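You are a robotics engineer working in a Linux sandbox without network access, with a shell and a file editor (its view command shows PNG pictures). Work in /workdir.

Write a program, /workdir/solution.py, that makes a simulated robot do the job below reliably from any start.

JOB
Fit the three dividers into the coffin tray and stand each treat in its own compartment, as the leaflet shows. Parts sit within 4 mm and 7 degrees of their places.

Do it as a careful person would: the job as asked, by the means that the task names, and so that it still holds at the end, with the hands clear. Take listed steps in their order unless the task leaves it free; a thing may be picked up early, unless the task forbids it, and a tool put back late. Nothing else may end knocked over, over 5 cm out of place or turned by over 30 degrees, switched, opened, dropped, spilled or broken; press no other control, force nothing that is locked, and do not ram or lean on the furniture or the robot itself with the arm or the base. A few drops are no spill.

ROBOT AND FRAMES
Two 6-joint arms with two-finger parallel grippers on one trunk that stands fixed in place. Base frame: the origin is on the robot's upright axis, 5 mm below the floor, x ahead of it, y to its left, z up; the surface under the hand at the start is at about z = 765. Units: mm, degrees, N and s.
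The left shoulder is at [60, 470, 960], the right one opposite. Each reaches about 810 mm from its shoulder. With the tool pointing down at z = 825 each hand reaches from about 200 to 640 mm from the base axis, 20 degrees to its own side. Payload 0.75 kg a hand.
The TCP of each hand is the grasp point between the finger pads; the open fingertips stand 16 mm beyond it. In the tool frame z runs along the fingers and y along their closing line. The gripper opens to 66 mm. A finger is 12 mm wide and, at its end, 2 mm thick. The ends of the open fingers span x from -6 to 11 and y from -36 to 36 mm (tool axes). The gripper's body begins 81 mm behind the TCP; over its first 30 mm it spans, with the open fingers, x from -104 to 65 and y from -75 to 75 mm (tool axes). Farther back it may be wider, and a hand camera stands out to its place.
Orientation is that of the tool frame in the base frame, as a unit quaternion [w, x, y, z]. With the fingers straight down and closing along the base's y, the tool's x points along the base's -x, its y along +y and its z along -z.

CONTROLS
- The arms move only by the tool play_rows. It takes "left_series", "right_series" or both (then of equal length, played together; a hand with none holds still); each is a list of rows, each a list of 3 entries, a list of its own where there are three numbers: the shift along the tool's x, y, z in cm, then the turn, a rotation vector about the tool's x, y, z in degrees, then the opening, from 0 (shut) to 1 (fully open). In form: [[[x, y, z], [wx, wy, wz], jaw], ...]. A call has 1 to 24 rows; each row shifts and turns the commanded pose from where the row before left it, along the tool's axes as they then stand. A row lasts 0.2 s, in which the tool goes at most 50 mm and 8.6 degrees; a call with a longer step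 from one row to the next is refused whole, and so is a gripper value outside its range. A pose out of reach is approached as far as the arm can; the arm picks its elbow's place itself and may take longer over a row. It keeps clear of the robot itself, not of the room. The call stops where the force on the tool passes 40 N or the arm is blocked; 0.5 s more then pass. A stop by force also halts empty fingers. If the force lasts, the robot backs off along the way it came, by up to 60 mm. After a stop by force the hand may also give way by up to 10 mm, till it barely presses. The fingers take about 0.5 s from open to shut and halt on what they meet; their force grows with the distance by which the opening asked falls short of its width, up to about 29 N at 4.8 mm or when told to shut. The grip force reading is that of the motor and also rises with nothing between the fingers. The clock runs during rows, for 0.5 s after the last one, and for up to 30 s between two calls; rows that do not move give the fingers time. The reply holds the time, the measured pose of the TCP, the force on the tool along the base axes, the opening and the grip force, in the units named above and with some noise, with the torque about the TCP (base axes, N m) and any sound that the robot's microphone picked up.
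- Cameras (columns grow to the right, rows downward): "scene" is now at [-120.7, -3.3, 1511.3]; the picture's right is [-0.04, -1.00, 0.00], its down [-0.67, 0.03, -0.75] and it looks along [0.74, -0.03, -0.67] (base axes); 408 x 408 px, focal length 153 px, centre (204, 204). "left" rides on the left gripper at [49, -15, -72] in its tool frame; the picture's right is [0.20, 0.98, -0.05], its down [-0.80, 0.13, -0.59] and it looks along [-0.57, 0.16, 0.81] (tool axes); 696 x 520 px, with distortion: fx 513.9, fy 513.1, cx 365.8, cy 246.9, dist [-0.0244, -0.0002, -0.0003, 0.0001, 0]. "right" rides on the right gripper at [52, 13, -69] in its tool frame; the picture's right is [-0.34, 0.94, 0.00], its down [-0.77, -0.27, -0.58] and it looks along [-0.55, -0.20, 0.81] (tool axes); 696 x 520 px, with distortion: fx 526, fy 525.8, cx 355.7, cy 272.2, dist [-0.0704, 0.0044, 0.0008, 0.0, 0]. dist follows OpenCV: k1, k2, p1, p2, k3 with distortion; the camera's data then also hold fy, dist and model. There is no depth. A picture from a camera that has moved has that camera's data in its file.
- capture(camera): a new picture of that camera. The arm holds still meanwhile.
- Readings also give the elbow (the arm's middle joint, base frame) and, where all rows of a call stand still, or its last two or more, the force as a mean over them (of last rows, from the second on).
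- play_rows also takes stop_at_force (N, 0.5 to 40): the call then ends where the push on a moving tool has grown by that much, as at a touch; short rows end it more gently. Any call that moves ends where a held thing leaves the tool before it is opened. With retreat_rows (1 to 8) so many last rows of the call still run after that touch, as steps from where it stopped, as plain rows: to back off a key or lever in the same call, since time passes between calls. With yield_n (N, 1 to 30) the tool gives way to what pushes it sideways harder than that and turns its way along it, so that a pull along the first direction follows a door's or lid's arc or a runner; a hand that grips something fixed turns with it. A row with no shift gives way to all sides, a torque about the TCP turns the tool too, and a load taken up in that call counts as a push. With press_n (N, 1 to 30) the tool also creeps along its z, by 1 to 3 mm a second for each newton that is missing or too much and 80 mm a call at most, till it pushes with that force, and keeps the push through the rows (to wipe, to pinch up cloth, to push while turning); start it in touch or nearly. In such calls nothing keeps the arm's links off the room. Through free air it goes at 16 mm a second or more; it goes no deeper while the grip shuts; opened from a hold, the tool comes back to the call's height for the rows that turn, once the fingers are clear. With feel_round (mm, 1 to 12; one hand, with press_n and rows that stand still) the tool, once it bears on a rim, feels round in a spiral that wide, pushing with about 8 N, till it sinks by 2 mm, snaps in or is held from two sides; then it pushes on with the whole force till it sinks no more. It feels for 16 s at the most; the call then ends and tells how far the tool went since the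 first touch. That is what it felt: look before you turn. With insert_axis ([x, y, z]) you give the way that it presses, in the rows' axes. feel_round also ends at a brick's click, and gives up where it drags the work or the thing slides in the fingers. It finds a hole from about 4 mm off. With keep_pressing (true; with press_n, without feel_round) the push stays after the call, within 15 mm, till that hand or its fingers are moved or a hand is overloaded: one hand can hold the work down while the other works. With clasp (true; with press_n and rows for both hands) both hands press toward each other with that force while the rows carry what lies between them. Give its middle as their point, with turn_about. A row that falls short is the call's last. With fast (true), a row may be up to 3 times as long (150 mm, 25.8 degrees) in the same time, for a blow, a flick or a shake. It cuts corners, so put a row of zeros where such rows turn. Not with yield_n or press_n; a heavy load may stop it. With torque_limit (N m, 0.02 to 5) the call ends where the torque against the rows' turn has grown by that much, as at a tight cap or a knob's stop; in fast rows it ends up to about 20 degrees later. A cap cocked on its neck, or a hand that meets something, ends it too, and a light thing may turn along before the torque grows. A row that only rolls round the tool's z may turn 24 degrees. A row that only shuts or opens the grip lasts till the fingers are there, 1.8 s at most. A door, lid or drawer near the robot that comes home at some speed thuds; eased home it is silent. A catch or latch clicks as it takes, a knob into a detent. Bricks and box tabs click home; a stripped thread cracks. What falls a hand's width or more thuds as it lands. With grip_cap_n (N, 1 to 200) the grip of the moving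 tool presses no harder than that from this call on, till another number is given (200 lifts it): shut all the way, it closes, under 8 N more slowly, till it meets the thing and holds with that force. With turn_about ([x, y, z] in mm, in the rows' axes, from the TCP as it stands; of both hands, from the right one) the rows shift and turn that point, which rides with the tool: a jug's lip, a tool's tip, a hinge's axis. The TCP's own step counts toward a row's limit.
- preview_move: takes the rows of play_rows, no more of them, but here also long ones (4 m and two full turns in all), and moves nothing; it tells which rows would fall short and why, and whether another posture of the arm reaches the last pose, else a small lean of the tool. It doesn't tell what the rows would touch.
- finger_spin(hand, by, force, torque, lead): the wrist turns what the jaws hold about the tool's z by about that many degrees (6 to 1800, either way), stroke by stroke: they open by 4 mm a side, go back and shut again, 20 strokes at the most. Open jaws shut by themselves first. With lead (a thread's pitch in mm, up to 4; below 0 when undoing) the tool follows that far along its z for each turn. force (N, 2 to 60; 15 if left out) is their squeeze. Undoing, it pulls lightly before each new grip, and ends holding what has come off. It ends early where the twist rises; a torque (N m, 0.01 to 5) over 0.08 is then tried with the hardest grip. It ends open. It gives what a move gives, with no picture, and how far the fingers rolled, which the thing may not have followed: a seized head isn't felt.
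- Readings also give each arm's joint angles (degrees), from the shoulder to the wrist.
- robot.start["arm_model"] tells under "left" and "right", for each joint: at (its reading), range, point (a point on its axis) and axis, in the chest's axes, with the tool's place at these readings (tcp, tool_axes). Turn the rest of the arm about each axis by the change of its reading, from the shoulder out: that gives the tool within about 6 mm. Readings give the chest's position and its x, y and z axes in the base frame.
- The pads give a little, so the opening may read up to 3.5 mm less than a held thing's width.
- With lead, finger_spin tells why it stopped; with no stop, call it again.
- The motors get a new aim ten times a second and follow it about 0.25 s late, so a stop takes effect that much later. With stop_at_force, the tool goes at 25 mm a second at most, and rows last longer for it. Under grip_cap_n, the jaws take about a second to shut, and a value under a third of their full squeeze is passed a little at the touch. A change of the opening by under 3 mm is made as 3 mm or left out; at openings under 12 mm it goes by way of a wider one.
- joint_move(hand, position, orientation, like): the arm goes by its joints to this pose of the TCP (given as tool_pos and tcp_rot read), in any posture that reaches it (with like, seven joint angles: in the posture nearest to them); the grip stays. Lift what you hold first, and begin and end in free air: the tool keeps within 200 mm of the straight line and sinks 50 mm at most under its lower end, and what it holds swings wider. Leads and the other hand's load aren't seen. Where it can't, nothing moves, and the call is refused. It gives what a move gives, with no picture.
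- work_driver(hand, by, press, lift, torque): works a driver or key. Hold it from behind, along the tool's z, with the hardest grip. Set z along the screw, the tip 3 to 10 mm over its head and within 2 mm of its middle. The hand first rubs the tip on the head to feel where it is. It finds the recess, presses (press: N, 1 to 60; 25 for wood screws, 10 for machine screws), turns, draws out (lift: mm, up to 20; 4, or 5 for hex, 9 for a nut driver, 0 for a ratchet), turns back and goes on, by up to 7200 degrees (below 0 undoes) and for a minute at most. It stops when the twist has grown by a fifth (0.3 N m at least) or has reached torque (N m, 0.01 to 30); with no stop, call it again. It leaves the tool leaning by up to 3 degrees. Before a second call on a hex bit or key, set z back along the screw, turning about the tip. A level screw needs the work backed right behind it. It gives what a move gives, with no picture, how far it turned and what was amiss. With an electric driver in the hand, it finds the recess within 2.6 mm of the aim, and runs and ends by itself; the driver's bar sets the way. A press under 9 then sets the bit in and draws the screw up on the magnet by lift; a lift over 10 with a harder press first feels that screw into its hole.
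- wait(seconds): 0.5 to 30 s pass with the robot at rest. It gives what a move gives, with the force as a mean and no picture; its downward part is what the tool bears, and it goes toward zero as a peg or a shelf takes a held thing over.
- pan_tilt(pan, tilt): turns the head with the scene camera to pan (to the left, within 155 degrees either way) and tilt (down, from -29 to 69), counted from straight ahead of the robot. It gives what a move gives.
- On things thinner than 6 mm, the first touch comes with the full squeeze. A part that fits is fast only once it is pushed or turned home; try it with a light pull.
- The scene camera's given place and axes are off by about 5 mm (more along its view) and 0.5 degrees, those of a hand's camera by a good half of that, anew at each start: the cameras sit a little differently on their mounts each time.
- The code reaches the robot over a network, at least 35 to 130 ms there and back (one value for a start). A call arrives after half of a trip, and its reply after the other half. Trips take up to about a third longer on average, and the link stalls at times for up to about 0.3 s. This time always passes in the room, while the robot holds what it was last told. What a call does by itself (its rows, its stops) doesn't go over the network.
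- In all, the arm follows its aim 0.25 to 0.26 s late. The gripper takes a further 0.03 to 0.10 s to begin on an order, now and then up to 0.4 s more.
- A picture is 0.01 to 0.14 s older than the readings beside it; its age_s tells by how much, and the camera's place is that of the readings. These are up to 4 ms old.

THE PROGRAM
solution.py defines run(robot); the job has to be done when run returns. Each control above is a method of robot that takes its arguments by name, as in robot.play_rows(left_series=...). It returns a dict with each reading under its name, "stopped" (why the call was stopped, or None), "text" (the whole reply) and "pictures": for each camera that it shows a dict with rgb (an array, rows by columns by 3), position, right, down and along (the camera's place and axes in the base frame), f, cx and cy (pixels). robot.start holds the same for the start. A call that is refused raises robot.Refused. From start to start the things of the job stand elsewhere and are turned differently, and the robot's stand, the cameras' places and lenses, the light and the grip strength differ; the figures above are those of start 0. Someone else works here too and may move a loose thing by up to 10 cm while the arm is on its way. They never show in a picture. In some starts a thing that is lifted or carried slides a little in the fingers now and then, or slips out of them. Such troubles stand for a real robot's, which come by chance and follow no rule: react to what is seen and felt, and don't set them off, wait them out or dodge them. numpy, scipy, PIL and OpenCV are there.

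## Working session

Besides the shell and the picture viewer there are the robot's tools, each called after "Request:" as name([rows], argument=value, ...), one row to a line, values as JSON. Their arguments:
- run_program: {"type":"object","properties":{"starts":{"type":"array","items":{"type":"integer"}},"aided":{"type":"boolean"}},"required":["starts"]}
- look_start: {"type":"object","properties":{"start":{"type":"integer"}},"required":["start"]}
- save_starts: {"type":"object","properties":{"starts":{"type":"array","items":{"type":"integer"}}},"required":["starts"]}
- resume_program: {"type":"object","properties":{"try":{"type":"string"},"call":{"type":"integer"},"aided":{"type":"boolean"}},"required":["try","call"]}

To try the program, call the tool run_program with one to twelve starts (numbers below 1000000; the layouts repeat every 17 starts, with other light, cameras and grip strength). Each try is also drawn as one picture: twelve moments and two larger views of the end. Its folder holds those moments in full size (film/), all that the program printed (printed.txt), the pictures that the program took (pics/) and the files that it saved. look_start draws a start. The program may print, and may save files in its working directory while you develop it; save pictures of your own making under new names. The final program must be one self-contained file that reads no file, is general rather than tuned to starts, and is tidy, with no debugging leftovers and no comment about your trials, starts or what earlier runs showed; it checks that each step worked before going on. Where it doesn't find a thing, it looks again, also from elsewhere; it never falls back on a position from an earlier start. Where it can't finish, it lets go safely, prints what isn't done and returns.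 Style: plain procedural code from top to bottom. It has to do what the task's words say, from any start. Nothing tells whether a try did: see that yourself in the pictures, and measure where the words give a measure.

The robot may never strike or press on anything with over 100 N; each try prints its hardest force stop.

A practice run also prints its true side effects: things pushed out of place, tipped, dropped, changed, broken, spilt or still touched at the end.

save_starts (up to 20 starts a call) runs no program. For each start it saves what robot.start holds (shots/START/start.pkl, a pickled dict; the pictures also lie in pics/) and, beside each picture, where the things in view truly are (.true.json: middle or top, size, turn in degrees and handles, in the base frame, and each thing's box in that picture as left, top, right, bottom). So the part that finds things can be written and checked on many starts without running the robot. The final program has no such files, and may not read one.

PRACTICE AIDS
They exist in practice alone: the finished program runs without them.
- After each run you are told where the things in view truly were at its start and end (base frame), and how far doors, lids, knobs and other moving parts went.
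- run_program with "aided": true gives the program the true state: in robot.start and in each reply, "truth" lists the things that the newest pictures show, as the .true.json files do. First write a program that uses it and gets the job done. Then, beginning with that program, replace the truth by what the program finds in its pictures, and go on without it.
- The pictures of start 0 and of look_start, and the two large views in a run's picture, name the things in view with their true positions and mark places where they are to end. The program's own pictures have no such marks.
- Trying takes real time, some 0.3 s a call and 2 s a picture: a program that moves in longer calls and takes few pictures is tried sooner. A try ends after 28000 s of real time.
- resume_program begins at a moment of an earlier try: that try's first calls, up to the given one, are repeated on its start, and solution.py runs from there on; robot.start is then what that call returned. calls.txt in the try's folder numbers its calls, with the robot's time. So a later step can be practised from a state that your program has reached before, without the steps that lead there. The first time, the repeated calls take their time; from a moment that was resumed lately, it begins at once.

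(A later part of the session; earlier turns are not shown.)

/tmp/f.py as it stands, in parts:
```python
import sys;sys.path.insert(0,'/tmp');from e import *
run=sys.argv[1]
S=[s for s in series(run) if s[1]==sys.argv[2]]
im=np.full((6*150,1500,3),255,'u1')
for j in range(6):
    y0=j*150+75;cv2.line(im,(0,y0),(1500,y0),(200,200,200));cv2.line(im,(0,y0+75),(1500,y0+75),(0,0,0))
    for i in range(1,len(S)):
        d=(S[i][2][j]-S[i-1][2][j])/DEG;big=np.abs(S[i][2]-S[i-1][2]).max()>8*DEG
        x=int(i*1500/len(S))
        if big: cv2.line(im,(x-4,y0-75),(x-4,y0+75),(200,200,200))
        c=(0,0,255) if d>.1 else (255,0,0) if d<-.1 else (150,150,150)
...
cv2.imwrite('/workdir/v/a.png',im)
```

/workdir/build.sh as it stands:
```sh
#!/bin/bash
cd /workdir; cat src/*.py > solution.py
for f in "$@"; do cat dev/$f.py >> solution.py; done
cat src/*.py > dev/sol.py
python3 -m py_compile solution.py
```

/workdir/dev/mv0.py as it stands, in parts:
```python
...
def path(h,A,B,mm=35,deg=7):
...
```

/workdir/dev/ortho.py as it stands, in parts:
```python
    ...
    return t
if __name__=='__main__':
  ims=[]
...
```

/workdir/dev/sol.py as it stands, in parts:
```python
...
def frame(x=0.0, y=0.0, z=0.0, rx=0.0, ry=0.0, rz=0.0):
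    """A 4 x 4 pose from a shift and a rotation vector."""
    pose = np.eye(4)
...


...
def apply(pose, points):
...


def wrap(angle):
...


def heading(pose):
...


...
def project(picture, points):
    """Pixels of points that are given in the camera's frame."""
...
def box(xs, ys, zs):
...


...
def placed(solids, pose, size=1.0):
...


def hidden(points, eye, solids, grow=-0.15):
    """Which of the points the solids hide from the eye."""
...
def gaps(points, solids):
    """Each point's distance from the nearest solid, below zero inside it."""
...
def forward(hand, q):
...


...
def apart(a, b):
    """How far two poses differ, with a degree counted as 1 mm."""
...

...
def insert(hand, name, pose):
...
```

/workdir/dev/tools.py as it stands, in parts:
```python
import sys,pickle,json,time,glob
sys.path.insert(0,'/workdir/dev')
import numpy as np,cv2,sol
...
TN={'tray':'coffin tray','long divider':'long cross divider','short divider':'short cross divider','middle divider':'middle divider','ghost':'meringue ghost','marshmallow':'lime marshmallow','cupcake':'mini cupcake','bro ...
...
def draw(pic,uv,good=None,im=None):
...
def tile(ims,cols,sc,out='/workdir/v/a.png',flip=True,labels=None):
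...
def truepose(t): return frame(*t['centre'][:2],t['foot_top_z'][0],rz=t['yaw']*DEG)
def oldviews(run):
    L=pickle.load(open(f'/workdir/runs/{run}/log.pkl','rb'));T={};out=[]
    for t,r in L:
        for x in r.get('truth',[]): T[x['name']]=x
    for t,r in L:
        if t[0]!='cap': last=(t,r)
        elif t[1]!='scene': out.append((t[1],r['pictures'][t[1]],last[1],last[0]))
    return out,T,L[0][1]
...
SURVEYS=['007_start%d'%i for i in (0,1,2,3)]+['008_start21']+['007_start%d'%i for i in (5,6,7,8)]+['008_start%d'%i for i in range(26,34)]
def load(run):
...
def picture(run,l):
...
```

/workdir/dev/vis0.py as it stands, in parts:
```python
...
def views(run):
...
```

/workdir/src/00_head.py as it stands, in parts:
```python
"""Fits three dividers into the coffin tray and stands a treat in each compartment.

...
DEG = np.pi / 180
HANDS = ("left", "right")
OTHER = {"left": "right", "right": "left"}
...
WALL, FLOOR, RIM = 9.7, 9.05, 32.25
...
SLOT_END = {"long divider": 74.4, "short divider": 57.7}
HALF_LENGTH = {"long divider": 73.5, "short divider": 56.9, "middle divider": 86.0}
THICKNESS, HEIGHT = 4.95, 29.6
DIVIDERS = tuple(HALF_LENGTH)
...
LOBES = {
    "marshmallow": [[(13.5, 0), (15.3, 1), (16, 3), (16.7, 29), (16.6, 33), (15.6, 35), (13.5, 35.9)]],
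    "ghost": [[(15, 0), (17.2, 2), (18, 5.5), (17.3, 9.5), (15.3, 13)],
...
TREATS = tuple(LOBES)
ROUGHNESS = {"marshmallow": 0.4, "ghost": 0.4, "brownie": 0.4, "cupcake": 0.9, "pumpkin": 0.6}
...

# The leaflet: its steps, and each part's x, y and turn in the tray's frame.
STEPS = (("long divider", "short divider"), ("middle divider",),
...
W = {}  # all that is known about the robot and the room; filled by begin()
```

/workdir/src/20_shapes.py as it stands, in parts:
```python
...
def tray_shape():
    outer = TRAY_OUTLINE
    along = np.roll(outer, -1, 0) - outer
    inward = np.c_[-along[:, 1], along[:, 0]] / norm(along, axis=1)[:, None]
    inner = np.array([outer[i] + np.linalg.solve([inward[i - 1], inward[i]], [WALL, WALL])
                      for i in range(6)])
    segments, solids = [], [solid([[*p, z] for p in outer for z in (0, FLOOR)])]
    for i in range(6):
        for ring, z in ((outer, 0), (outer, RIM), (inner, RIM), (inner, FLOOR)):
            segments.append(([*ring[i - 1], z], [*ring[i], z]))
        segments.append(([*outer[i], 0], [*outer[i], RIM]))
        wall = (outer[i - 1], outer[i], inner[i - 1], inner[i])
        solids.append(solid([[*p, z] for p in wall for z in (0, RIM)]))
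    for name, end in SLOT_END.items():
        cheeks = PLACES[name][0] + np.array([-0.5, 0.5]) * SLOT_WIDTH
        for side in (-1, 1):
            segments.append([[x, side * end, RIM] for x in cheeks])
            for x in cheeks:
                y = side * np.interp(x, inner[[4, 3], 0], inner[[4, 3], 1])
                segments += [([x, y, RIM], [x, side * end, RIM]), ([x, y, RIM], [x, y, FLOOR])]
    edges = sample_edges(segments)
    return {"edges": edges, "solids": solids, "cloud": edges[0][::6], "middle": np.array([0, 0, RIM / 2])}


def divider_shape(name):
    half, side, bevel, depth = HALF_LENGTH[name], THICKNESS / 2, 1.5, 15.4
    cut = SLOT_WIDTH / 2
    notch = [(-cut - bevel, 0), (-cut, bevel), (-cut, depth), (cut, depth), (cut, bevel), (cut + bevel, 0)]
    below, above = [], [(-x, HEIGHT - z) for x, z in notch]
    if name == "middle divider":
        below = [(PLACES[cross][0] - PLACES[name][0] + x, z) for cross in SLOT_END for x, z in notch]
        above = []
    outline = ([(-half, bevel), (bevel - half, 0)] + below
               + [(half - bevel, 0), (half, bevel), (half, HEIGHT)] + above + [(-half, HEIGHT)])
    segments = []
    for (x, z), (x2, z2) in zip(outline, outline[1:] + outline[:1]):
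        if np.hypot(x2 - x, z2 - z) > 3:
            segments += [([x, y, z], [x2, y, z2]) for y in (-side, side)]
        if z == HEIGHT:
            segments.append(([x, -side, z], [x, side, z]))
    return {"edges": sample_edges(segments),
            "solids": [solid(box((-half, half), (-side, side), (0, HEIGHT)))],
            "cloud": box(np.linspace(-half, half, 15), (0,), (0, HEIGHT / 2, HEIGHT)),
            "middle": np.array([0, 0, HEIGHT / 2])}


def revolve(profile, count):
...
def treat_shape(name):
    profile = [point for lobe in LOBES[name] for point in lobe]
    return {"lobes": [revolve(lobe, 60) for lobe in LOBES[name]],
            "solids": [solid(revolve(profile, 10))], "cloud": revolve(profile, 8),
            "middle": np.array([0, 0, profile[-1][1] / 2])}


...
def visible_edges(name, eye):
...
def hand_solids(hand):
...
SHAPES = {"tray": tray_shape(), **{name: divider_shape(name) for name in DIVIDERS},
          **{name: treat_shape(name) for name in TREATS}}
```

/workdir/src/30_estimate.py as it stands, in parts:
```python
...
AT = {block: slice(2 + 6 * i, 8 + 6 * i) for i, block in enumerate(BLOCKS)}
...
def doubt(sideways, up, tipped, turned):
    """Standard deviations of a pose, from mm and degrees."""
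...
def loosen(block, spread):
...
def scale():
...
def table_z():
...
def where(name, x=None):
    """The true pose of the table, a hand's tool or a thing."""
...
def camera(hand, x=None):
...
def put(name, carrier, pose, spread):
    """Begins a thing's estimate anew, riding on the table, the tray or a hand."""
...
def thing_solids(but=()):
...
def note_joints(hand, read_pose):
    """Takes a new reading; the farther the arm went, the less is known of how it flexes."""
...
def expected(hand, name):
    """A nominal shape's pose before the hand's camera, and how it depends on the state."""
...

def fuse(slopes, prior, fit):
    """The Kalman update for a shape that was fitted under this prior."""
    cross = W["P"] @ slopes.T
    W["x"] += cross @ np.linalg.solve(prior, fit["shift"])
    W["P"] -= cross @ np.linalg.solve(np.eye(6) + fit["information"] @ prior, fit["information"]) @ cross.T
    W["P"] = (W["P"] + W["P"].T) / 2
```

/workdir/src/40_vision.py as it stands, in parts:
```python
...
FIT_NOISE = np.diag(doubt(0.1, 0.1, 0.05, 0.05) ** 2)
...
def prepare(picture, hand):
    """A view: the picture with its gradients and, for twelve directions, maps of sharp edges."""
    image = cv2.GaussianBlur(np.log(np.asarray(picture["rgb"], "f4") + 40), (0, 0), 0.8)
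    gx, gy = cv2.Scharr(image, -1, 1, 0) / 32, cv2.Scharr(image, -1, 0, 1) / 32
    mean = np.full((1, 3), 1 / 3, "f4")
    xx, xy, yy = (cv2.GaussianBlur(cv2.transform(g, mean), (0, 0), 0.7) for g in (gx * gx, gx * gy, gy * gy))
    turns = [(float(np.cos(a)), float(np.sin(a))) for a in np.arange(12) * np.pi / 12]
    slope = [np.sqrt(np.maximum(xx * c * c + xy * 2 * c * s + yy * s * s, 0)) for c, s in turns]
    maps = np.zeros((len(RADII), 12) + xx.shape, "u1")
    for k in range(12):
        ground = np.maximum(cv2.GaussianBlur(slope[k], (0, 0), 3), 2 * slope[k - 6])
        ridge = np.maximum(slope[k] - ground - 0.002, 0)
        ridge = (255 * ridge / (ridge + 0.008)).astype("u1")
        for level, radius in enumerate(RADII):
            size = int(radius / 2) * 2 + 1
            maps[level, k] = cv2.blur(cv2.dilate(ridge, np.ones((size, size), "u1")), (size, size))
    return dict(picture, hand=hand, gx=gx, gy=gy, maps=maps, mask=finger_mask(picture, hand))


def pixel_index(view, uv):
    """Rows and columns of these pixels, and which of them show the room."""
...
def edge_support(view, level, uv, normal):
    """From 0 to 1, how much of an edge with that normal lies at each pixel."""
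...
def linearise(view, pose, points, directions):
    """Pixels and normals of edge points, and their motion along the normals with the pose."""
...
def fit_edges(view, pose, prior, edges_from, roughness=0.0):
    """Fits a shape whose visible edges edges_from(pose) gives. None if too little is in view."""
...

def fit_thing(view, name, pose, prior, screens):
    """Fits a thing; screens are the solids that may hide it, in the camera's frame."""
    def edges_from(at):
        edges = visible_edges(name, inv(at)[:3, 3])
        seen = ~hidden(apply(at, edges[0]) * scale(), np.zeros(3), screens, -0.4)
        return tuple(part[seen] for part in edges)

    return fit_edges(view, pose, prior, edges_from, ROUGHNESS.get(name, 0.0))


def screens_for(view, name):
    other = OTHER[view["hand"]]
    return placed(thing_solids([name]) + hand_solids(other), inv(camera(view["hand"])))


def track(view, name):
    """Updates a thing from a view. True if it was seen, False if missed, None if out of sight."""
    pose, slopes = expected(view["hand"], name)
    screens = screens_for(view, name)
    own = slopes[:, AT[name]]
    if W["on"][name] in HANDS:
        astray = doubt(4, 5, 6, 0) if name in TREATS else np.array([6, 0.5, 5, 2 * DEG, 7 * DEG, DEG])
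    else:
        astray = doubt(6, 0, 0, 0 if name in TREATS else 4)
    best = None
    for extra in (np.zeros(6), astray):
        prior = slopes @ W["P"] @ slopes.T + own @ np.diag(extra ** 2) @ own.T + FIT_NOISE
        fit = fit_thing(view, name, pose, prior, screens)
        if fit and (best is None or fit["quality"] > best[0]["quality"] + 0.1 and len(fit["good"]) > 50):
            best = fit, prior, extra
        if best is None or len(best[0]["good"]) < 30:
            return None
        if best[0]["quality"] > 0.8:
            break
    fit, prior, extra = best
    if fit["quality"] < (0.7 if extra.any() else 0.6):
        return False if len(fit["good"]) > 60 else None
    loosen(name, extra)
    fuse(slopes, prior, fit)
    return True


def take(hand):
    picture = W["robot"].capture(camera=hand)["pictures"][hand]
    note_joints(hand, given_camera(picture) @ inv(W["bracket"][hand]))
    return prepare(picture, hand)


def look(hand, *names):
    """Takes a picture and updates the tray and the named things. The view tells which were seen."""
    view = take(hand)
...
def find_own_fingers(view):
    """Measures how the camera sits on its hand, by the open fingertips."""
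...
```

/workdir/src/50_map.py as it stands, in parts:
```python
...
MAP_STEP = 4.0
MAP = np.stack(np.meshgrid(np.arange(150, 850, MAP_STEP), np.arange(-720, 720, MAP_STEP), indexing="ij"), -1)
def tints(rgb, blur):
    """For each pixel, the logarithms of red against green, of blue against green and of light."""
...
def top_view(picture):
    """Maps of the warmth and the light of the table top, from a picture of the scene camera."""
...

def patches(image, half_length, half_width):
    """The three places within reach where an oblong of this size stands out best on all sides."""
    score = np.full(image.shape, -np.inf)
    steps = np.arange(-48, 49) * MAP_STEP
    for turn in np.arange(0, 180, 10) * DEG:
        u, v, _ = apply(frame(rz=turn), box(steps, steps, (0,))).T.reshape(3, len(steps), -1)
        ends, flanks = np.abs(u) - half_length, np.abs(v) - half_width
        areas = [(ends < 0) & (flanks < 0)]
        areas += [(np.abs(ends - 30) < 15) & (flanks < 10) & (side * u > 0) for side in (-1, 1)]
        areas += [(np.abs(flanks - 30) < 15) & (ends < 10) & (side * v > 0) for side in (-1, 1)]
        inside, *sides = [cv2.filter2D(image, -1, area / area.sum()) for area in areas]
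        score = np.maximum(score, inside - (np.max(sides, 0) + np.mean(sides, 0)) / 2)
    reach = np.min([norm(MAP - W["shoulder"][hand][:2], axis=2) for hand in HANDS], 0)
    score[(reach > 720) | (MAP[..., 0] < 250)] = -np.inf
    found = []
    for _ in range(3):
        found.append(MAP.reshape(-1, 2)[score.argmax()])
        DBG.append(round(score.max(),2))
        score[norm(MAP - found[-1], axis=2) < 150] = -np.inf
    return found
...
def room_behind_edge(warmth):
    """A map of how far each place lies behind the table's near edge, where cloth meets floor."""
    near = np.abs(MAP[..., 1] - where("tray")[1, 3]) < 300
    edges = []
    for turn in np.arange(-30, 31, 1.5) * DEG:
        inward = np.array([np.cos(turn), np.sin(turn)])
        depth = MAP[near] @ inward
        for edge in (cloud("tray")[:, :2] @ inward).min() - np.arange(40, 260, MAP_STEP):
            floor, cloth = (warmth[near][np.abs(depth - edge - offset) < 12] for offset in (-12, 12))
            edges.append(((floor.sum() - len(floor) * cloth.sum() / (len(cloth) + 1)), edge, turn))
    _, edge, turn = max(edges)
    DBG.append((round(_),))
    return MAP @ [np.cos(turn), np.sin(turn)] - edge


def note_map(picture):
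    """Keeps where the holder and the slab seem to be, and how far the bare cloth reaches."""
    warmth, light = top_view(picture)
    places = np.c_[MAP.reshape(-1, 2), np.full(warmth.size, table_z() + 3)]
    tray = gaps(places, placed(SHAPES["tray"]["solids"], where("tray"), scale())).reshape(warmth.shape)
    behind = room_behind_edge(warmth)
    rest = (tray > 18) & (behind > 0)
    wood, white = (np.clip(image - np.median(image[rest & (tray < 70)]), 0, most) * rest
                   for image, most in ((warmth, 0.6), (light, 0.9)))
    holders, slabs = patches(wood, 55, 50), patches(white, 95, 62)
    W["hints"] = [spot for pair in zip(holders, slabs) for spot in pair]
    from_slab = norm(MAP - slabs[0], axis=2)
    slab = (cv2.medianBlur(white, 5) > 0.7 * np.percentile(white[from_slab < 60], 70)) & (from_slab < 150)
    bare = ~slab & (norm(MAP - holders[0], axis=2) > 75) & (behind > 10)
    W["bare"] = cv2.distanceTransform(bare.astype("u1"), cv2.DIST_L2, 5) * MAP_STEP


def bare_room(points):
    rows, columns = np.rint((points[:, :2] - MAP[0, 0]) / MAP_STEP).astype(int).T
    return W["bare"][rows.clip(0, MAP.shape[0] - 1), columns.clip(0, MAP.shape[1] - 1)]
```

View /workdir/v/a.png

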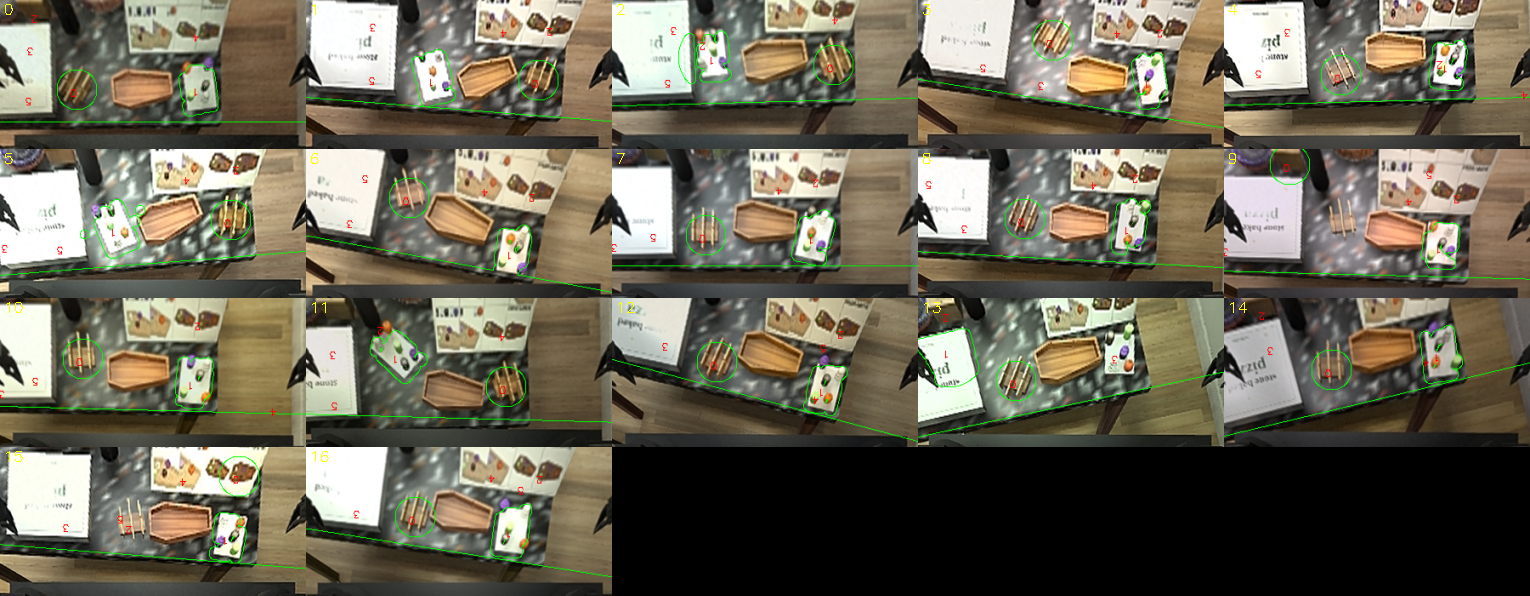

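```bash
cd /workdir && python3 - <<'E'
s=open('src/50_map.py').read()
s=s.replace('''def patches(image, half_length, half_width):
    """The three places within reach where an oblong of this size stands out best on all sides."""''','''def patches(image, half_length, half_width, centre):
    """The three places round the centre where an oblong of this size stands out best on all sides."""''')
s=s.replace('''    score[(reach > 720)''','''    score -= np.maximum(norm((MAP - centre) / [120, 330], axis=2) - 1, 0) / 5
    score[(reach > 720)''')
s=s.replace("        DBG.append(round(score.max(),2))\n","").replace("DBG=[]\n","\n").replace("    DBG.append((round(_),))\n","")
a=s.index('def note_map');b=s.index('def bare_room')
s=s[:a]+'''def read_map(picture):
    """Where the holder and the slab seem to be, and maps of whiteness and of the table's extent."""
    warmth, light = top_view(picture)
    places = np.c_[MAP.reshape(-1, 2), np.full(warmth.size, table_z() + 3)]
    tray = gaps(places, placed(SHAPES["tray"]["solids"], where("tray"), scale())).reshape(warmth.shape)
    behind = room_behind_edge(warmth)
    rest = (tray > 18) & (behind > 0)
    wood, white = (np.clip(image - np.median(image[rest & (tray < 70)]), 0, most) * rest
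                   for image, most in ((warmth, 0.6), (light, 0.9)))
    centre = where("tray")[:2, 3]
    return patches(wood, 55, 50, centre), patches(white, 95, 62, centre), white, behind


def note_bare_cloth(holder, slab, white, behind):
    """Keeps how far the cloth reaches round each place, up to holder, slab and the table's edge."""
    from_slab = norm(MAP - slab, axis=2)
    on_slab = (cv2.medianBlur(white, 5) > 0.7 * np.percentile(white[from_slab < 60], 70)) & (from_slab < 150)
    bare = ~on_slab & (norm(MAP - holder, axis=2) > 75) & (behind > 10)
    W["bare"] = cv2.distanceTransform(bare.astype("u1"), cv2.DIST_L2, 5) * MAP_STEP


'''+s[b:]
open('src/50_map.py','w').write(s)

s=open('src/40_vision.py').read()
a=s.index('def fit_thing');b=s.index('def take')
s=s[:a]+'''def screens_for(view, name):
    """The solids that may hide a thing, in the camera's frame."""
    return placed(thing_solids([name]) + hand_solids(OTHER[view["hand"]]), inv(camera(view["hand"])))


def fit_thing(view, name, extra=np.zeros(6)):
    """Fits a thing near its estimate, whose spread is widened by extra."""
    def edges_from(at):
        edges = visible_edges(name, inv(at)[:3, 3])
        seen = ~hidden(apply(at, edges[0]) * scale(), np.zeros(3), screens, -0.4)
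        return tuple(part[seen] for part in edges)

    screens = screens_for(view, name)
    pose, slopes = expected(view["hand"], name)
    own = slopes[:, AT[name]] * extra
    prior = slopes @ W["P"] @ slopes.T + own @ own.T + FIT_NOISE
    fit = fit_edges(view, pose, prior, edges_from, ROUGHNESS.get(name, 0.0))
    return dict(fit, slopes=slopes, prior=prior) if fit and len(fit["good"]) >= 30 else None


def track(view, name):
    """Updates a thing from a view. True if it was seen, False if missed, None if out of sight."""
    fit = fit_thing(view, name)
    if fit is None:
        return None
    if fit["quality"] < 0.8 and not (name in DIVIDERS and W["on"][name] == "tray"):
        if W["on"][name] in HANDS:
            astray = doubt(4, 5, 8, 0) if name in TREATS else np.array([8, 0.5, 5, 2 * DEG, 7 * DEG, DEG])
        else:
            astray = doubt(6, 0, 0, 0 if name in TREATS else 4)
        again = fit_thing(view, name, astray)
        if again and again["quality"] > max(0.7, fit["quality"] + 0.1) and len(again["good"]) > 50:
            loosen(name, astray)
            fit = again
    if fit["quality"] < 0.6:
        return False if len(fit["good"]) > 60 else None
    fuse(fit)
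    return True


'''+s[b:]
s=s.replace("    fuse(slopes, prior, fit)\n    return True\n","    fuse(dict(fit, slopes=slopes, prior=prior))\n    return True\n")
s=s.replace("return dict(picture, hand=hand, gx","return dict(picture, hand=hand, q=W[\"q\"][hand], gx")
open('src/40_vision.py','w').write(s)
s=open('src/30_estimate.py').read()
s=s.replace('''def fuse(slopes, prior, fit):
    """The Kalman update for a shape that was fitted under this prior."""
    cross = W["P"] @ slopes.T
''','''def fuse(fit):
    """The Kalman update for a fitted shape."""
    cross, prior = W["P"] @ fit["slopes"].T, fit["prior"]
''')
open('src/30_estimate.py','w').write(s)
s=open('src/00_head.py').read()
s=s.replace('''# The leaflet''','''# Bounds of each thing's tints under neutral light.
WOOD = (0.05, -0.9, 3.7), (0.6, -0.2, 6)
COLOURS = {"marshmallow": ((-0.35, -0.75, 4.2), (0, -0.2, 6)), "ghost": ((-0.08, -0.15, 4.4), (0.1, 0.06, 6)),
           "brownie": ((0.06, -0.25, 3.2), (0.35, 0.02, 5)), "cupcake": ((0.15, 0.4, 3.2), (0.6, 1.1, 6)),
           "pumpkin": ((0.25, -2.5, 3.5), (1.2, -0.5, 6))}

# The leaflet''')
open('src/00_head.py','w').write(s)
E
cat > src/55_hunt.py <<'E'


# ---------------------------------------------------------------- searching the hands' pictures

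def colour_match(view, name):
    """From 0 to 1, how well each pixel has the thing's colour."""
    if "tints" not in view:
        image = tints(view["rgb"], 1.5)
        samples = image[::4, ::4, :2].reshape(-1, 2)
        cast = np.median(samples, 0)
        for _ in range(15):
            cast = np.average(samples, 0, np.exp(-((samples - cast) ** 2).sum(1) / 0.01) + 1e-12)
        view["tints"] = image - np.r_[cast, 0].astype("f4")
    beyond = view["tints"] - view["tints"].clip(*np.array(COLOURS.get(name, WOOD), "f4"))
    return np.exp(-(beyond ** 2) @ np.array([100, 50, 6], "f4"))


def candidates(view, name, poses, spots, count):
    """Of these poses at these spots, the ones at which the view best shows the thing."""
    to_camera, colour = inv(camera(view["hand"])), colour_match(view, name)
    core = SHAPES[name]["core"] * scale()
    shifts = (spots @ to_camera[:3, :3].T).astype("f4")
    scored = []
    for pose in poses:
        at = to_camera @ pose
        row, column, shown = pixel_index(view, project(view, apply(at, core).astype("f4") + shifts[:, None]))
        likeness = np.where(shown, colour[row, column], 0.4).mean(1)
        keep = np.argsort(-likeness)[:max(400, np.sum(likeness > 0.8))]
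        at = to_camera @ frame(*spots[keep].mean(0)) @ pose
        points, directions, _ = visible_edges(name, inv(at)[:3, 3] / scale())
        normal = linearise(view, at, points * scale(), directions)[1]
        points = apply(to_camera @ pose, points * scale()).astype("f4")
        for stride, kept in ((1 + len(points) // 50, 60), (1, 60)):
            uv = project(view, points[::stride] + shifts[keep, None])
            score = edge_support(view, 2, uv, normal[::stride]).mean(1) + 0.4 * likeness[keep]
            order = np.argsort(-score)[:kept]
            keep, score = keep[order], score[order]
        scored += [(merit, spot, pose) for merit, spot in zip(score, spots[keep])]
    found = []
    for _, spot, pose in sorted(scored, key=lambda entry: -entry[0])[:400]:
        pose = frame(*spot) @ pose
        if len(found) < count and all(apart(pose, other) > 9 for other in found):
            found.append(pose)
    return found


def evidence(views, name):
    """Fits a thing in all these views; gives the share of its edges that they show, and how many."""
    good = [np.zeros(10, bool)]
    for view in views:
        note_joints(view["hand"], forward(view["hand"], view["q"]))
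        fit = fit_thing(view, name)
        if fit:
            good.append(fit["good"])
            if fit["quality"] > 0.6:
                fuse(fit)
    return np.concatenate(good).mean()


def hunt(views, name, centre, radius):
    """Searches one hand's latest views for a thing near the centre. True if it was found."""
    hand = views[0]["hand"]
    W["on"].pop(name, None)
    before = W["x"].copy(), W["P"].copy(), W["q"][hand]
    steps = np.arange(-radius, radius + 1, 3)
    spots = box(steps, steps, (0,))
    spots = spots[norm(spots, axis=1) <= radius] + [*centre[:2], table_z() + (0 if name == "tray" else 5)]
    turns = (0,) if name in TREATS else range(0, 180 if name in SLOT_END else 360, 3)
    tries = []
    for view in views:
        W["q"][hand] = view["q"]
        found = candidates(view, name, [frame(rz=turn * DEG) for turn in turns], spots, 3)
        tries += [pose for pose in found if all(apart(pose, other) > 5 for other in tries)]
    results = []
    for pose in tries:
        W["x"], W["P"], W["q"][hand] = before[0].copy(), before[1].copy(), before[2]
        put(name, "table", pose, doubt(10, 0, 0, 4) if name == "tray" else doubt(6, 4, 0.3, 0 if name in TREATS else 3))
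        merit = evidence(views, name)
        if gaps(apply(where(name), SHAPES[name]["core"] * scale()), thing_solids([name])).min() > 2:
            results.append((merit, W["x"], W["P"], W["base"][name], where(name)))
    DBG[:] = sorted(results, key=lambda r: -r[0])
    best = max(results, key=lambda result: result[0], default=None)
    if best is None or best[0] < 0.7:
        W["x"], W["P"], W["q"][hand] = before
        W["on"].pop(name, None)
        return False
    W["x"], W["P"], W["base"][name] = best[1:4]
    return True
DBG=[]
E
python3 - <<'E'
s=open('/workdir/src/20_shapes.py').read()
s=s.replace('''    return {"edges": edges, "solids": solids, "cloud": edges[0][::6], "middle": np.array([0, 0, RIM / 2])}''','''    return {"edges": edges, "solids": solids, "cloud": edges[0][::6], "middle": np.array([0, 0, RIM / 2]),
            "core": np.c_[inner, np.full(6, RIM / 2)]}''')
s=s.replace('''            "middle": np.array([0, 0, HEIGHT / 2])}''','''            "middle": np.array([0, 0, HEIGHT / 2]), "core": box(np.linspace(8 - half, half - 8, 4), (0,), (8, 24))}''')
s=s.replace('''            "middle": np.array([0, 0, profile[-1][1] / 2])}''','''            "middle": np.array([0, 0, profile[-1][1] / 2]), "core": revolve([(8, 0.65 * profile[-1][1])], 6)}''')
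open('/workdir/src/20_shapes.py','w').write(s)
E
./build.sh; cat > dev/t_hunt.py <<'E'
import sys;sys.path.insert(0,'/workdir/dev')
from tools import *
def views_of(run,ls):
    for l in ls:
        h=l[2]['camera'];p=picture(run,l);W['robot'].capture=lambda camera:{'pictures':{h:p}}
        o=OTHER[h];note_joints(o,forward(o,l[4]['q'][o]));yield h
def err(n,T,pose=None):
    pose=where(n) if pose is None else pose
    r=inv(inv(truepose(T['coffin tray']))@truepose(T[TN[n]]))@inv(where('tray'))@pose
    a=wrap(heading(r)*(2 if n in SLOT_END else 1))/DEG/(2 if n in SLOT_END else 1)
    return norm(r[:3,3]),0 if n in TREATS else a
def survey(run,verbose=True,each=None):
    start,L,w,T=load(run);ls=[l for l in L if l[1]=='capture'];sc=picture(run,ls[0]);t0=time.time()
    for h in HANDS: find_own_fingers(prepare(start['pictures'][h],h))
    hint=patches(top_view(sc)[0],130,68,[450,0])[0];o=[]
    for h in views_of(run,[ls[1],ls[5]]):
        v=look(h)
        if not v['seen'].get('tray'):
            ok=hunt([v],'tray',hint,45);o.append('tray %s %d'%(' '.join('%.2f'%r[0] for r in DBG[:3]),wrap(heading(where('tray'))-T['coffin tray']['yaw']*DEG)/DEG))
    holders,slabs,white,behind=read_map(sc)
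    for part in (ls[3:5],ls[7:9]):
        vs=[look(h) for h in views_of(run,part)]
        g,c=(DIVIDERS,holders[0]) if (holders[0][1]>where('tray')[1,3])==(vs[0]['hand']=='left') else (TREATS,slabs[0])
        for n in (sorted(g,key=lambda n:-HALF_LENGTH[n]) if g==DIVIDERS else ('cupcake','pumpkin','marshmallow','brownie','ghost')):
            ok=hunt(vs,n,c,125)
            if not DBG: o.append(n[:2]+' NONE');continue
            e=err(n,T,DBG[0][4]);second=[r[0] for r in DBG if apart(r[4],DBG[0][4])>6]
            o.append('%s %.2f/%.2f%s'%(n[:2],DBG[0][0],second[0] if second else 0,' ERR %d %d'%e if e[0]>8 or abs(e[1])>4 else ''))
        if each: each(g,vs,T)
    if verbose: print(run[4:],'|'.join(o),round(time.time()-t0),flush=True)
if __name__=='__main__':
    for i in sys.argv[1:]: survey(SURVEYS[int(i)])
E
export OMP_NUM_THREADS=1 OPENBLAS_NUM_THREADS=1; (python3 dev/t_hunt.py 0 1 2 3 4 5 6 7 8 > /tmp/a.txt 2>&1 &  python3 dev/t_hunt.py 9 10 11 12 13 14 15 16 > /tmp/b.txt 2>&1; wait); cat /tmp/a.txt /tmp/b.txt
```

```text
start0 tray 0.95 0.95 0.94 -2|mi 0.83/0.79|lo 0.89/0.00|sh 0.87/0.00|cu 0.89/0.00|pu 0.85/0.00|ma 0.84/0.00|br 0.75/0.45|gh 0.78/0.00 7
start1 tray 0.95 0.95 0.95 0|cu 0.86/0.00|pu 0.81/0.38|ma 0.95/0.00|br 0.96/0.58|gh 0.85/0.00|mi 0.92/0.83|lo 0.88/0.00|sh 0.91/0.00 7
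start2 tray 0.91 0.91 0.91 0|cu 0.77/0.00|pu 0.91/0.00|ma 0.88/0.50|br 0.90/0.85|gh 0.72/0.00|mi 0.86/0.70|lo 0.92/0.00|sh 0.88/0.00 7
start3 tray 0.91 0.91 0.91 2|mi 0.70/0.64|lo 0.84/0.00|sh 0.86/0.00|cu 0.87/0.00|pu 0.89/0.00|ma 0.94/0.00|br 0.88/0.00|gh 0.84/0.79 7
start21 tray 0.93 0.93 0.44 -1|mi 0.84/0.69|lo 0.86/0.00|sh 0.89/0.00|cu 0.79/0.54|pu 0.87/0.00|ma 0.91/0.00|br 0.83/0.00|gh 0.85/0.00 7
start5 tray 0.91 0.91 0.91 2|cu 0.86/0.00|pu 0.83/0.00|ma 0.93/0.00|br 0.87/0.41|gh 0.76/0.43|mi 0.88/0.80|lo 0.92/0.71|sh 0.85/0.85 7
start6 tray 0.95 0.95 0.95 2|mi 0.88/0.84|lo 0.95/0.00|sh 0.86/0.00|cu 0.81/0.00|pu 0.79/0.00|ma 0.95/0.59|br 0.88/0.00|gh 0.80/0.00 7
start7 tray 0.94 0.94 0.94 -1|mi 0.95/0.87|lo 0.90/0.90|sh 0.84/0.81|cu 0.77/0.00|pu 0.85/0.00|ma 0.82/0.46|br 0.81/0.77|gh 0.79/0.00 7
start8 tray 0.97 0.97 0.97 0|mi 0.90/0.78|lo 0.88/0.00|sh 0.89/0.68|cu 0.81/0.66|pu 0.88/0.00|ma 0.91/0.55|br 0.86/0.56|gh 0.84/0.83 7
start26 tray 0.93 0.93 0.91 -2|mi 0.86/0.84 ERR 43 0|lo 0.70/0.66 ERR 43 0|sh 0.86/0.58|cu 0.82/0.00|pu 0.85/0.00|ma 0.89/0.00|br 0.90/0.54|gh 0.69/0.00 8
Traceback (most recent call last):
  File "/workdir/dev/t_hunt.py", line 32, in <module>
    for i in sys.argv[1:]: survey(SURVEYS[int(i)])
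                           ~~~~~~^^^^^^^^^^^^^^^^^
  File "/workdir/dev/t_hunt.py", line 19, in survey
    ok=hunt([v],'tray',hint,45);o.append('tray %s %d'%(' '.join('%.2f'%r[0] for r in DBG[:3]),wrap(heading(where('tray'))-T['coffin tray']['yaw']*DEG)/DEG))
                                                                                                           ~~~~~^^^^^^^^
  File "/workdir/dev/sol.py", line 369, in where
    return where(W["on"][name], x) @ W["base"][name] @ frame(*x[AT[name]])
                 ~~~~~~~^^^^^^
KeyError: 'tray'
```

```bash
cd /workdir && cat > /tmp/d1.py <<'E'
import sys;sys.path.insert(0,'/workdir/dev')
from t_hunt import *
run=SURVEYS[10]
start,L,w,T=load(run);ls=[l for l in L if l[1]=='capture'];sc=picture(run,ls[0]);t0=time.time()
for h in HANDS: find_own_fingers(prepare(start['pictures'][h],h))
hint=patches(top_view(sc)[0],130,68,[450,0])[0];o=[]
for h in views_of(run,[ls[1]]):
    v=look(h);hunt([v],'tray',hint,45)
    for r in DBG: print(r[0],r[4][:3,3],heading(r[4])/DEG,r[1][:2])
print(T['coffin tray'])
tile([v['rgb'][...,::-1].copy(),np.dstack([(colour_match(v,'tray')*255).astype('u1')]*3)]+[picture(SURVEYS[9],l)['rgb'][...,::-1].copy() for l in [l for l in load(SURVEYS[9])[1] if l[1]=='capture'][3:5]],4,.55)
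E
python3 /tmp/d1.py
```

```text
0.41316270566727603 [504.  79. 760.] 99.0 [760.   1.]
0.39961759082217974 [501.  88. 760.] 96.0 [760.   1.]
0.3831041257367387 [495.  73. 760.] 105.0 [760.   1.]
{'name': 'coffin tray', 'centre': [487.0, 73.0, 784.0], 'size': [278.0, 170.0, 34.0], 'yaw': -87.0, 'tilt': 0, 'foot_top_z': [767.0, 801.0]}
```

View /workdir/v/a.png

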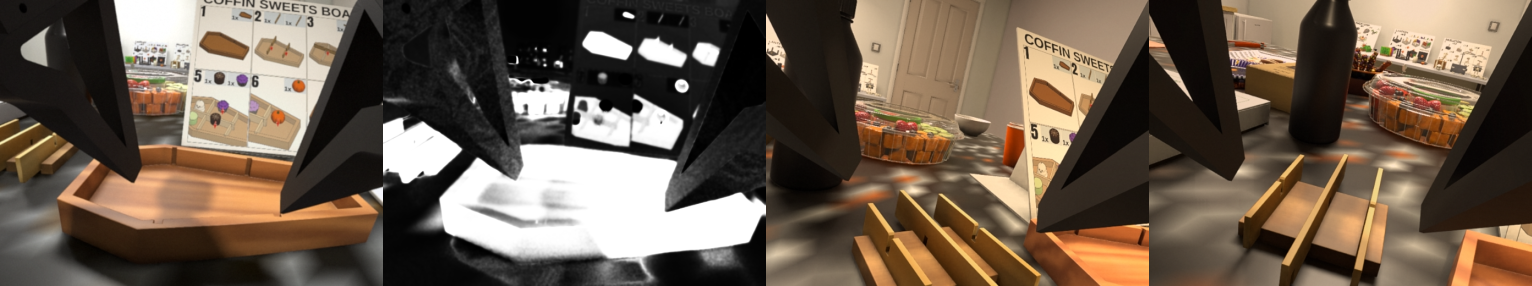

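```bash
cd /workdir && python3 - <<'E'
s=open('/workdir/src/55_hunt.py').read()
s=s.replace("score = edge_support(view, 2, uv,","score = edge_support(view, 1 if name == \"tray\" else 2, uv,")
a=s.index('def evidence');b=s.index('def hunt')
s=s[:a]+'''def evidence(views, name):
    """Fits a thing in all these views and gives the share of its edges that they show."""
    shown, sought = 0, 10
    for view in views:
        note_joints(view["hand"], forward(view["hand"], view["q"]))
        fit = fit_thing(view, name)
        if fit:
            weight = 1 + 4 * (name in DIVIDERS) * (np.abs(fit["points"][:, 2] - HEIGHT / 2) < HEIGHT / 2 - 1)
            shown, sought = shown + weight @ fit["good"], sought + weight.sum()
            if fit["quality"] > 0.6:
                fuse(fit)
    return shown / sought


'''+s[b:]
s=s.replace('''    spots = box(steps, steps, (0,))
    spots = spots[norm(spots, axis=1) <= radius] + [*centre[:2], table_z() + (0 if name == "tray" else 5)]
    turns = (0,) if name in TREATS else range(0, 180 if name in SLOT_END else 360, 3)
''','''    spots = box(steps, steps, (-15, 0, 15) if name == "tray" else (5,))
    spots = spots[norm(spots, axis=1) <= radius] + [*centre[:2], table_z()]
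    turns = np.arange(0, 1 if name in TREATS else 180, 3)
''')
s=s.replace('''    for view in views:
        W["q"][hand] = view["q"]
        found = candidates(view, name, [frame(rz=turn * DEG) for turn in turns], spots, 3)
''','''    for view, flip in product(views, (0, 180) if name in ("tray", "middle divider") else (0,)):
        W["q"][hand] = view["q"]
        found = candidates(view, name, [frame(rz=turn * DEG) for turn in turns + flip + 45], spots, 3)
''')
open('/workdir/src/55_hunt.py','w').write(s)
E
./build.sh; sed -i 's/(ls\[3:5\],ls\[7:9\])/(ls[2:5],ls[6:9])/' dev/t_hunt.py; cat > dev/par.sh <<'E'
export OMP_NUM_THREADS=1 OPENBLAS_NUM_THREADS=1; cd /workdir; (python3 $1 0 1 2 3 4 5 6 7 8 > /tmp/a.txt 2>&1 &  python3 $1 9 10 11 12 13 14 15 16 > /tmp/b.txt 2>&1; wait); cat /tmp/a.txt /tmp/b.txt
E
bash dev/par.sh dev/t_hunt.py
```

```text
start0 tray 0.95 0.95 0.95 -2|mi 0.64/0.64 ERR 19 -179|lo 0.89/0.61|sh 0.82/0.62|cu 0.88/0.72|pu 0.90/0.00|ma 0.88/0.51|br 0.85/0.00|gh 0.50/0.00 ERR 30 0 13
start1 tray 0.95 0.95 0.95 0|cu 0.91/0.00|pu 0.82/0.44|ma 0.96/0.38|br 0.89/0.61|gh 0.85/0.00|mi 0.92/0.76|lo 0.92/0.00|sh 0.88/0.00 13
start2 tray 0.91 0.91 0.91 0|cu 0.81/0.00|pu 0.91/0.00|ma 0.93/0.56|br 0.88/0.76|gh 0.75/0.00|mi 0.88/0.63|lo 0.94/0.00|sh 0.87/0.00 11
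start3 tray 0.91 0.91 0.91 2|mi 0.76/0.70|lo 0.77/0.00|sh 0.85/0.00|cu 0.88/0.00|pu 0.89/0.00|ma 0.96/0.00|br 0.91/0.00|gh 0.84/0.83 11
start21 tray 0.95 0.95 0.93 -1|mi 0.87/0.70|lo 0.90/0.82|sh 0.96/0.87 ERR 57 0|cu 0.78/0.55|pu 0.86/0.00|ma 0.93/0.37|br 0.84/0.00|gh 0.83/0.54 ERR 10 0 12
start5 tray 0.91 0.91 0.91 2|cu 0.85/0.00|pu 0.83/0.00|ma 0.95/0.64|br 0.87/0.49|gh 0.79/0.00|mi 0.93/0.83|lo 0.89/0.72|sh 0.90/0.00 11
start6 tray 0.95 0.95 0.95 2|mi 0.89/0.88|lo 0.93/0.61|sh 0.92/0.67|cu 0.76/0.58|pu 0.87/0.00|ma 0.95/0.59|br 0.95/0.00|gh 0.78/0.57 ERR 9 0 13
start7 tray 0.94 0.94 0.94 -1|mi 0.96/0.85|lo 0.90/0.71|sh 0.87/0.00|cu 0.81/0.00|pu 0.85/0.00|ma 0.88/0.00|br 0.82/0.79|gh 0.81/0.00 11
start8 tray 0.97 0.97 0.97 0|mi 0.89/0.69|lo 0.94/0.00|sh 0.92/0.00|cu 0.80/0.64|pu 0.91/0.00|ma 0.93/0.54|br 0.90/0.56|gh 0.84/0.00 ERR 8 0 11
start26 tray 0.93 0.93 0.92 -2|mi 0.86/0.78|lo 0.94/0.60|sh 0.88/0.00|cu 0.85/0.00|pu 0.88/0.00|ma 0.92/0.00|br 0.89/0.52|gh 0.78/0.00 11
start27 tray 0.92 0.92 0.92 -1|mi 0.88/0.70|lo 0.86/0.67|sh 0.88/0.64|cu 0.86/0.00|pu 0.83/0.00|ma 0.94/0.00|br 0.89/0.46|gh 0.80/0.66 12
start28 tray 0.95 0.95 0.95 0|cu 0.84/0.00|pu 0.84/0.83|ma 0.92/0.00|br 0.82/0.00|gh 0.83/0.75|mi 0.91/0.67|lo 0.89/0.61|sh 0.97/0.00 11
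start29 tray 0.95 0.95 0.95 0|mi 0.86/0.69|lo 0.88/0.00|sh 0.94/0.00|cu 0.89/0.00|pu 0.90/0.00|ma 0.92/0.56|br 0.86/0.55|gh 0.78/0.75 11
start30 tray 0.96 0.96 0.95 0|mi 0.90/0.64|lo 0.89/0.62|sh 0.96/0.00|cu 0.85/0.44|pu 0.84/0.46|ma 0.92/0.51|br 0.85/0.81|gh 0.74/0.37 14
start31 tray 0.95 0.95 0.95 0|mi 0.85/0.61|lo 0.81/0.51|sh 0.89/0.79|cu 0.82/0.68|pu 0.91/0.00|ma 0.92/0.52|br 0.84/0.82|gh 0.70/0.00 ERR 13 0 14
start32 tray 0.93 0.93 0.93 0|mi 0.83/0.65|lo 0.86/0.41|sh 0.79/0.71|cu 0.85/0.00|pu 0.92/0.00|ma 0.96/0.65|br 0.81/0.40|gh 0.78/0.00 14
start33 tray 0.90 0.90 0.90 1|mi 0.86/0.69|lo 0.90/0.00|sh 0.92/0.00|cu 0.91/0.84|pu 0.92/0.51|ma 0.91/0.00|br 0.76/0.55|gh 0.84/0.52 14
```

```bash
cd /workdir && cat > /tmp/d2.py <<'E'
import sys;sys.path.insert(0,'/workdir/dev')
from t_hunt import *
ims=[]
def over(vs,g):
    for v in vs:
        h=v['hand'];W['q'][h]=v['q'];im=v['rgb'][...,::-1].copy()
        for n in g:
            if n in W['on']:
                at=inv(camera(h))@where(n);p=visible_edges(n,inv(at)[:3,3]/scale())[0]
                draw(v,project(v,apply(at,p*scale()))[::2],None,im)
        ims.append(im)
for a in sys.argv[1:]:
    survey(SURVEYS[int(a[:-1])],False,lambda g,vs,T:over(vs,g) if (g==DIVIDERS)==(a[-1]=='d') or a[-1]=='b' else 0)
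tile(ims,3,.6)
E
python3 /tmp/d2.py 0b 4d 14t
```

```text
(no output)
```

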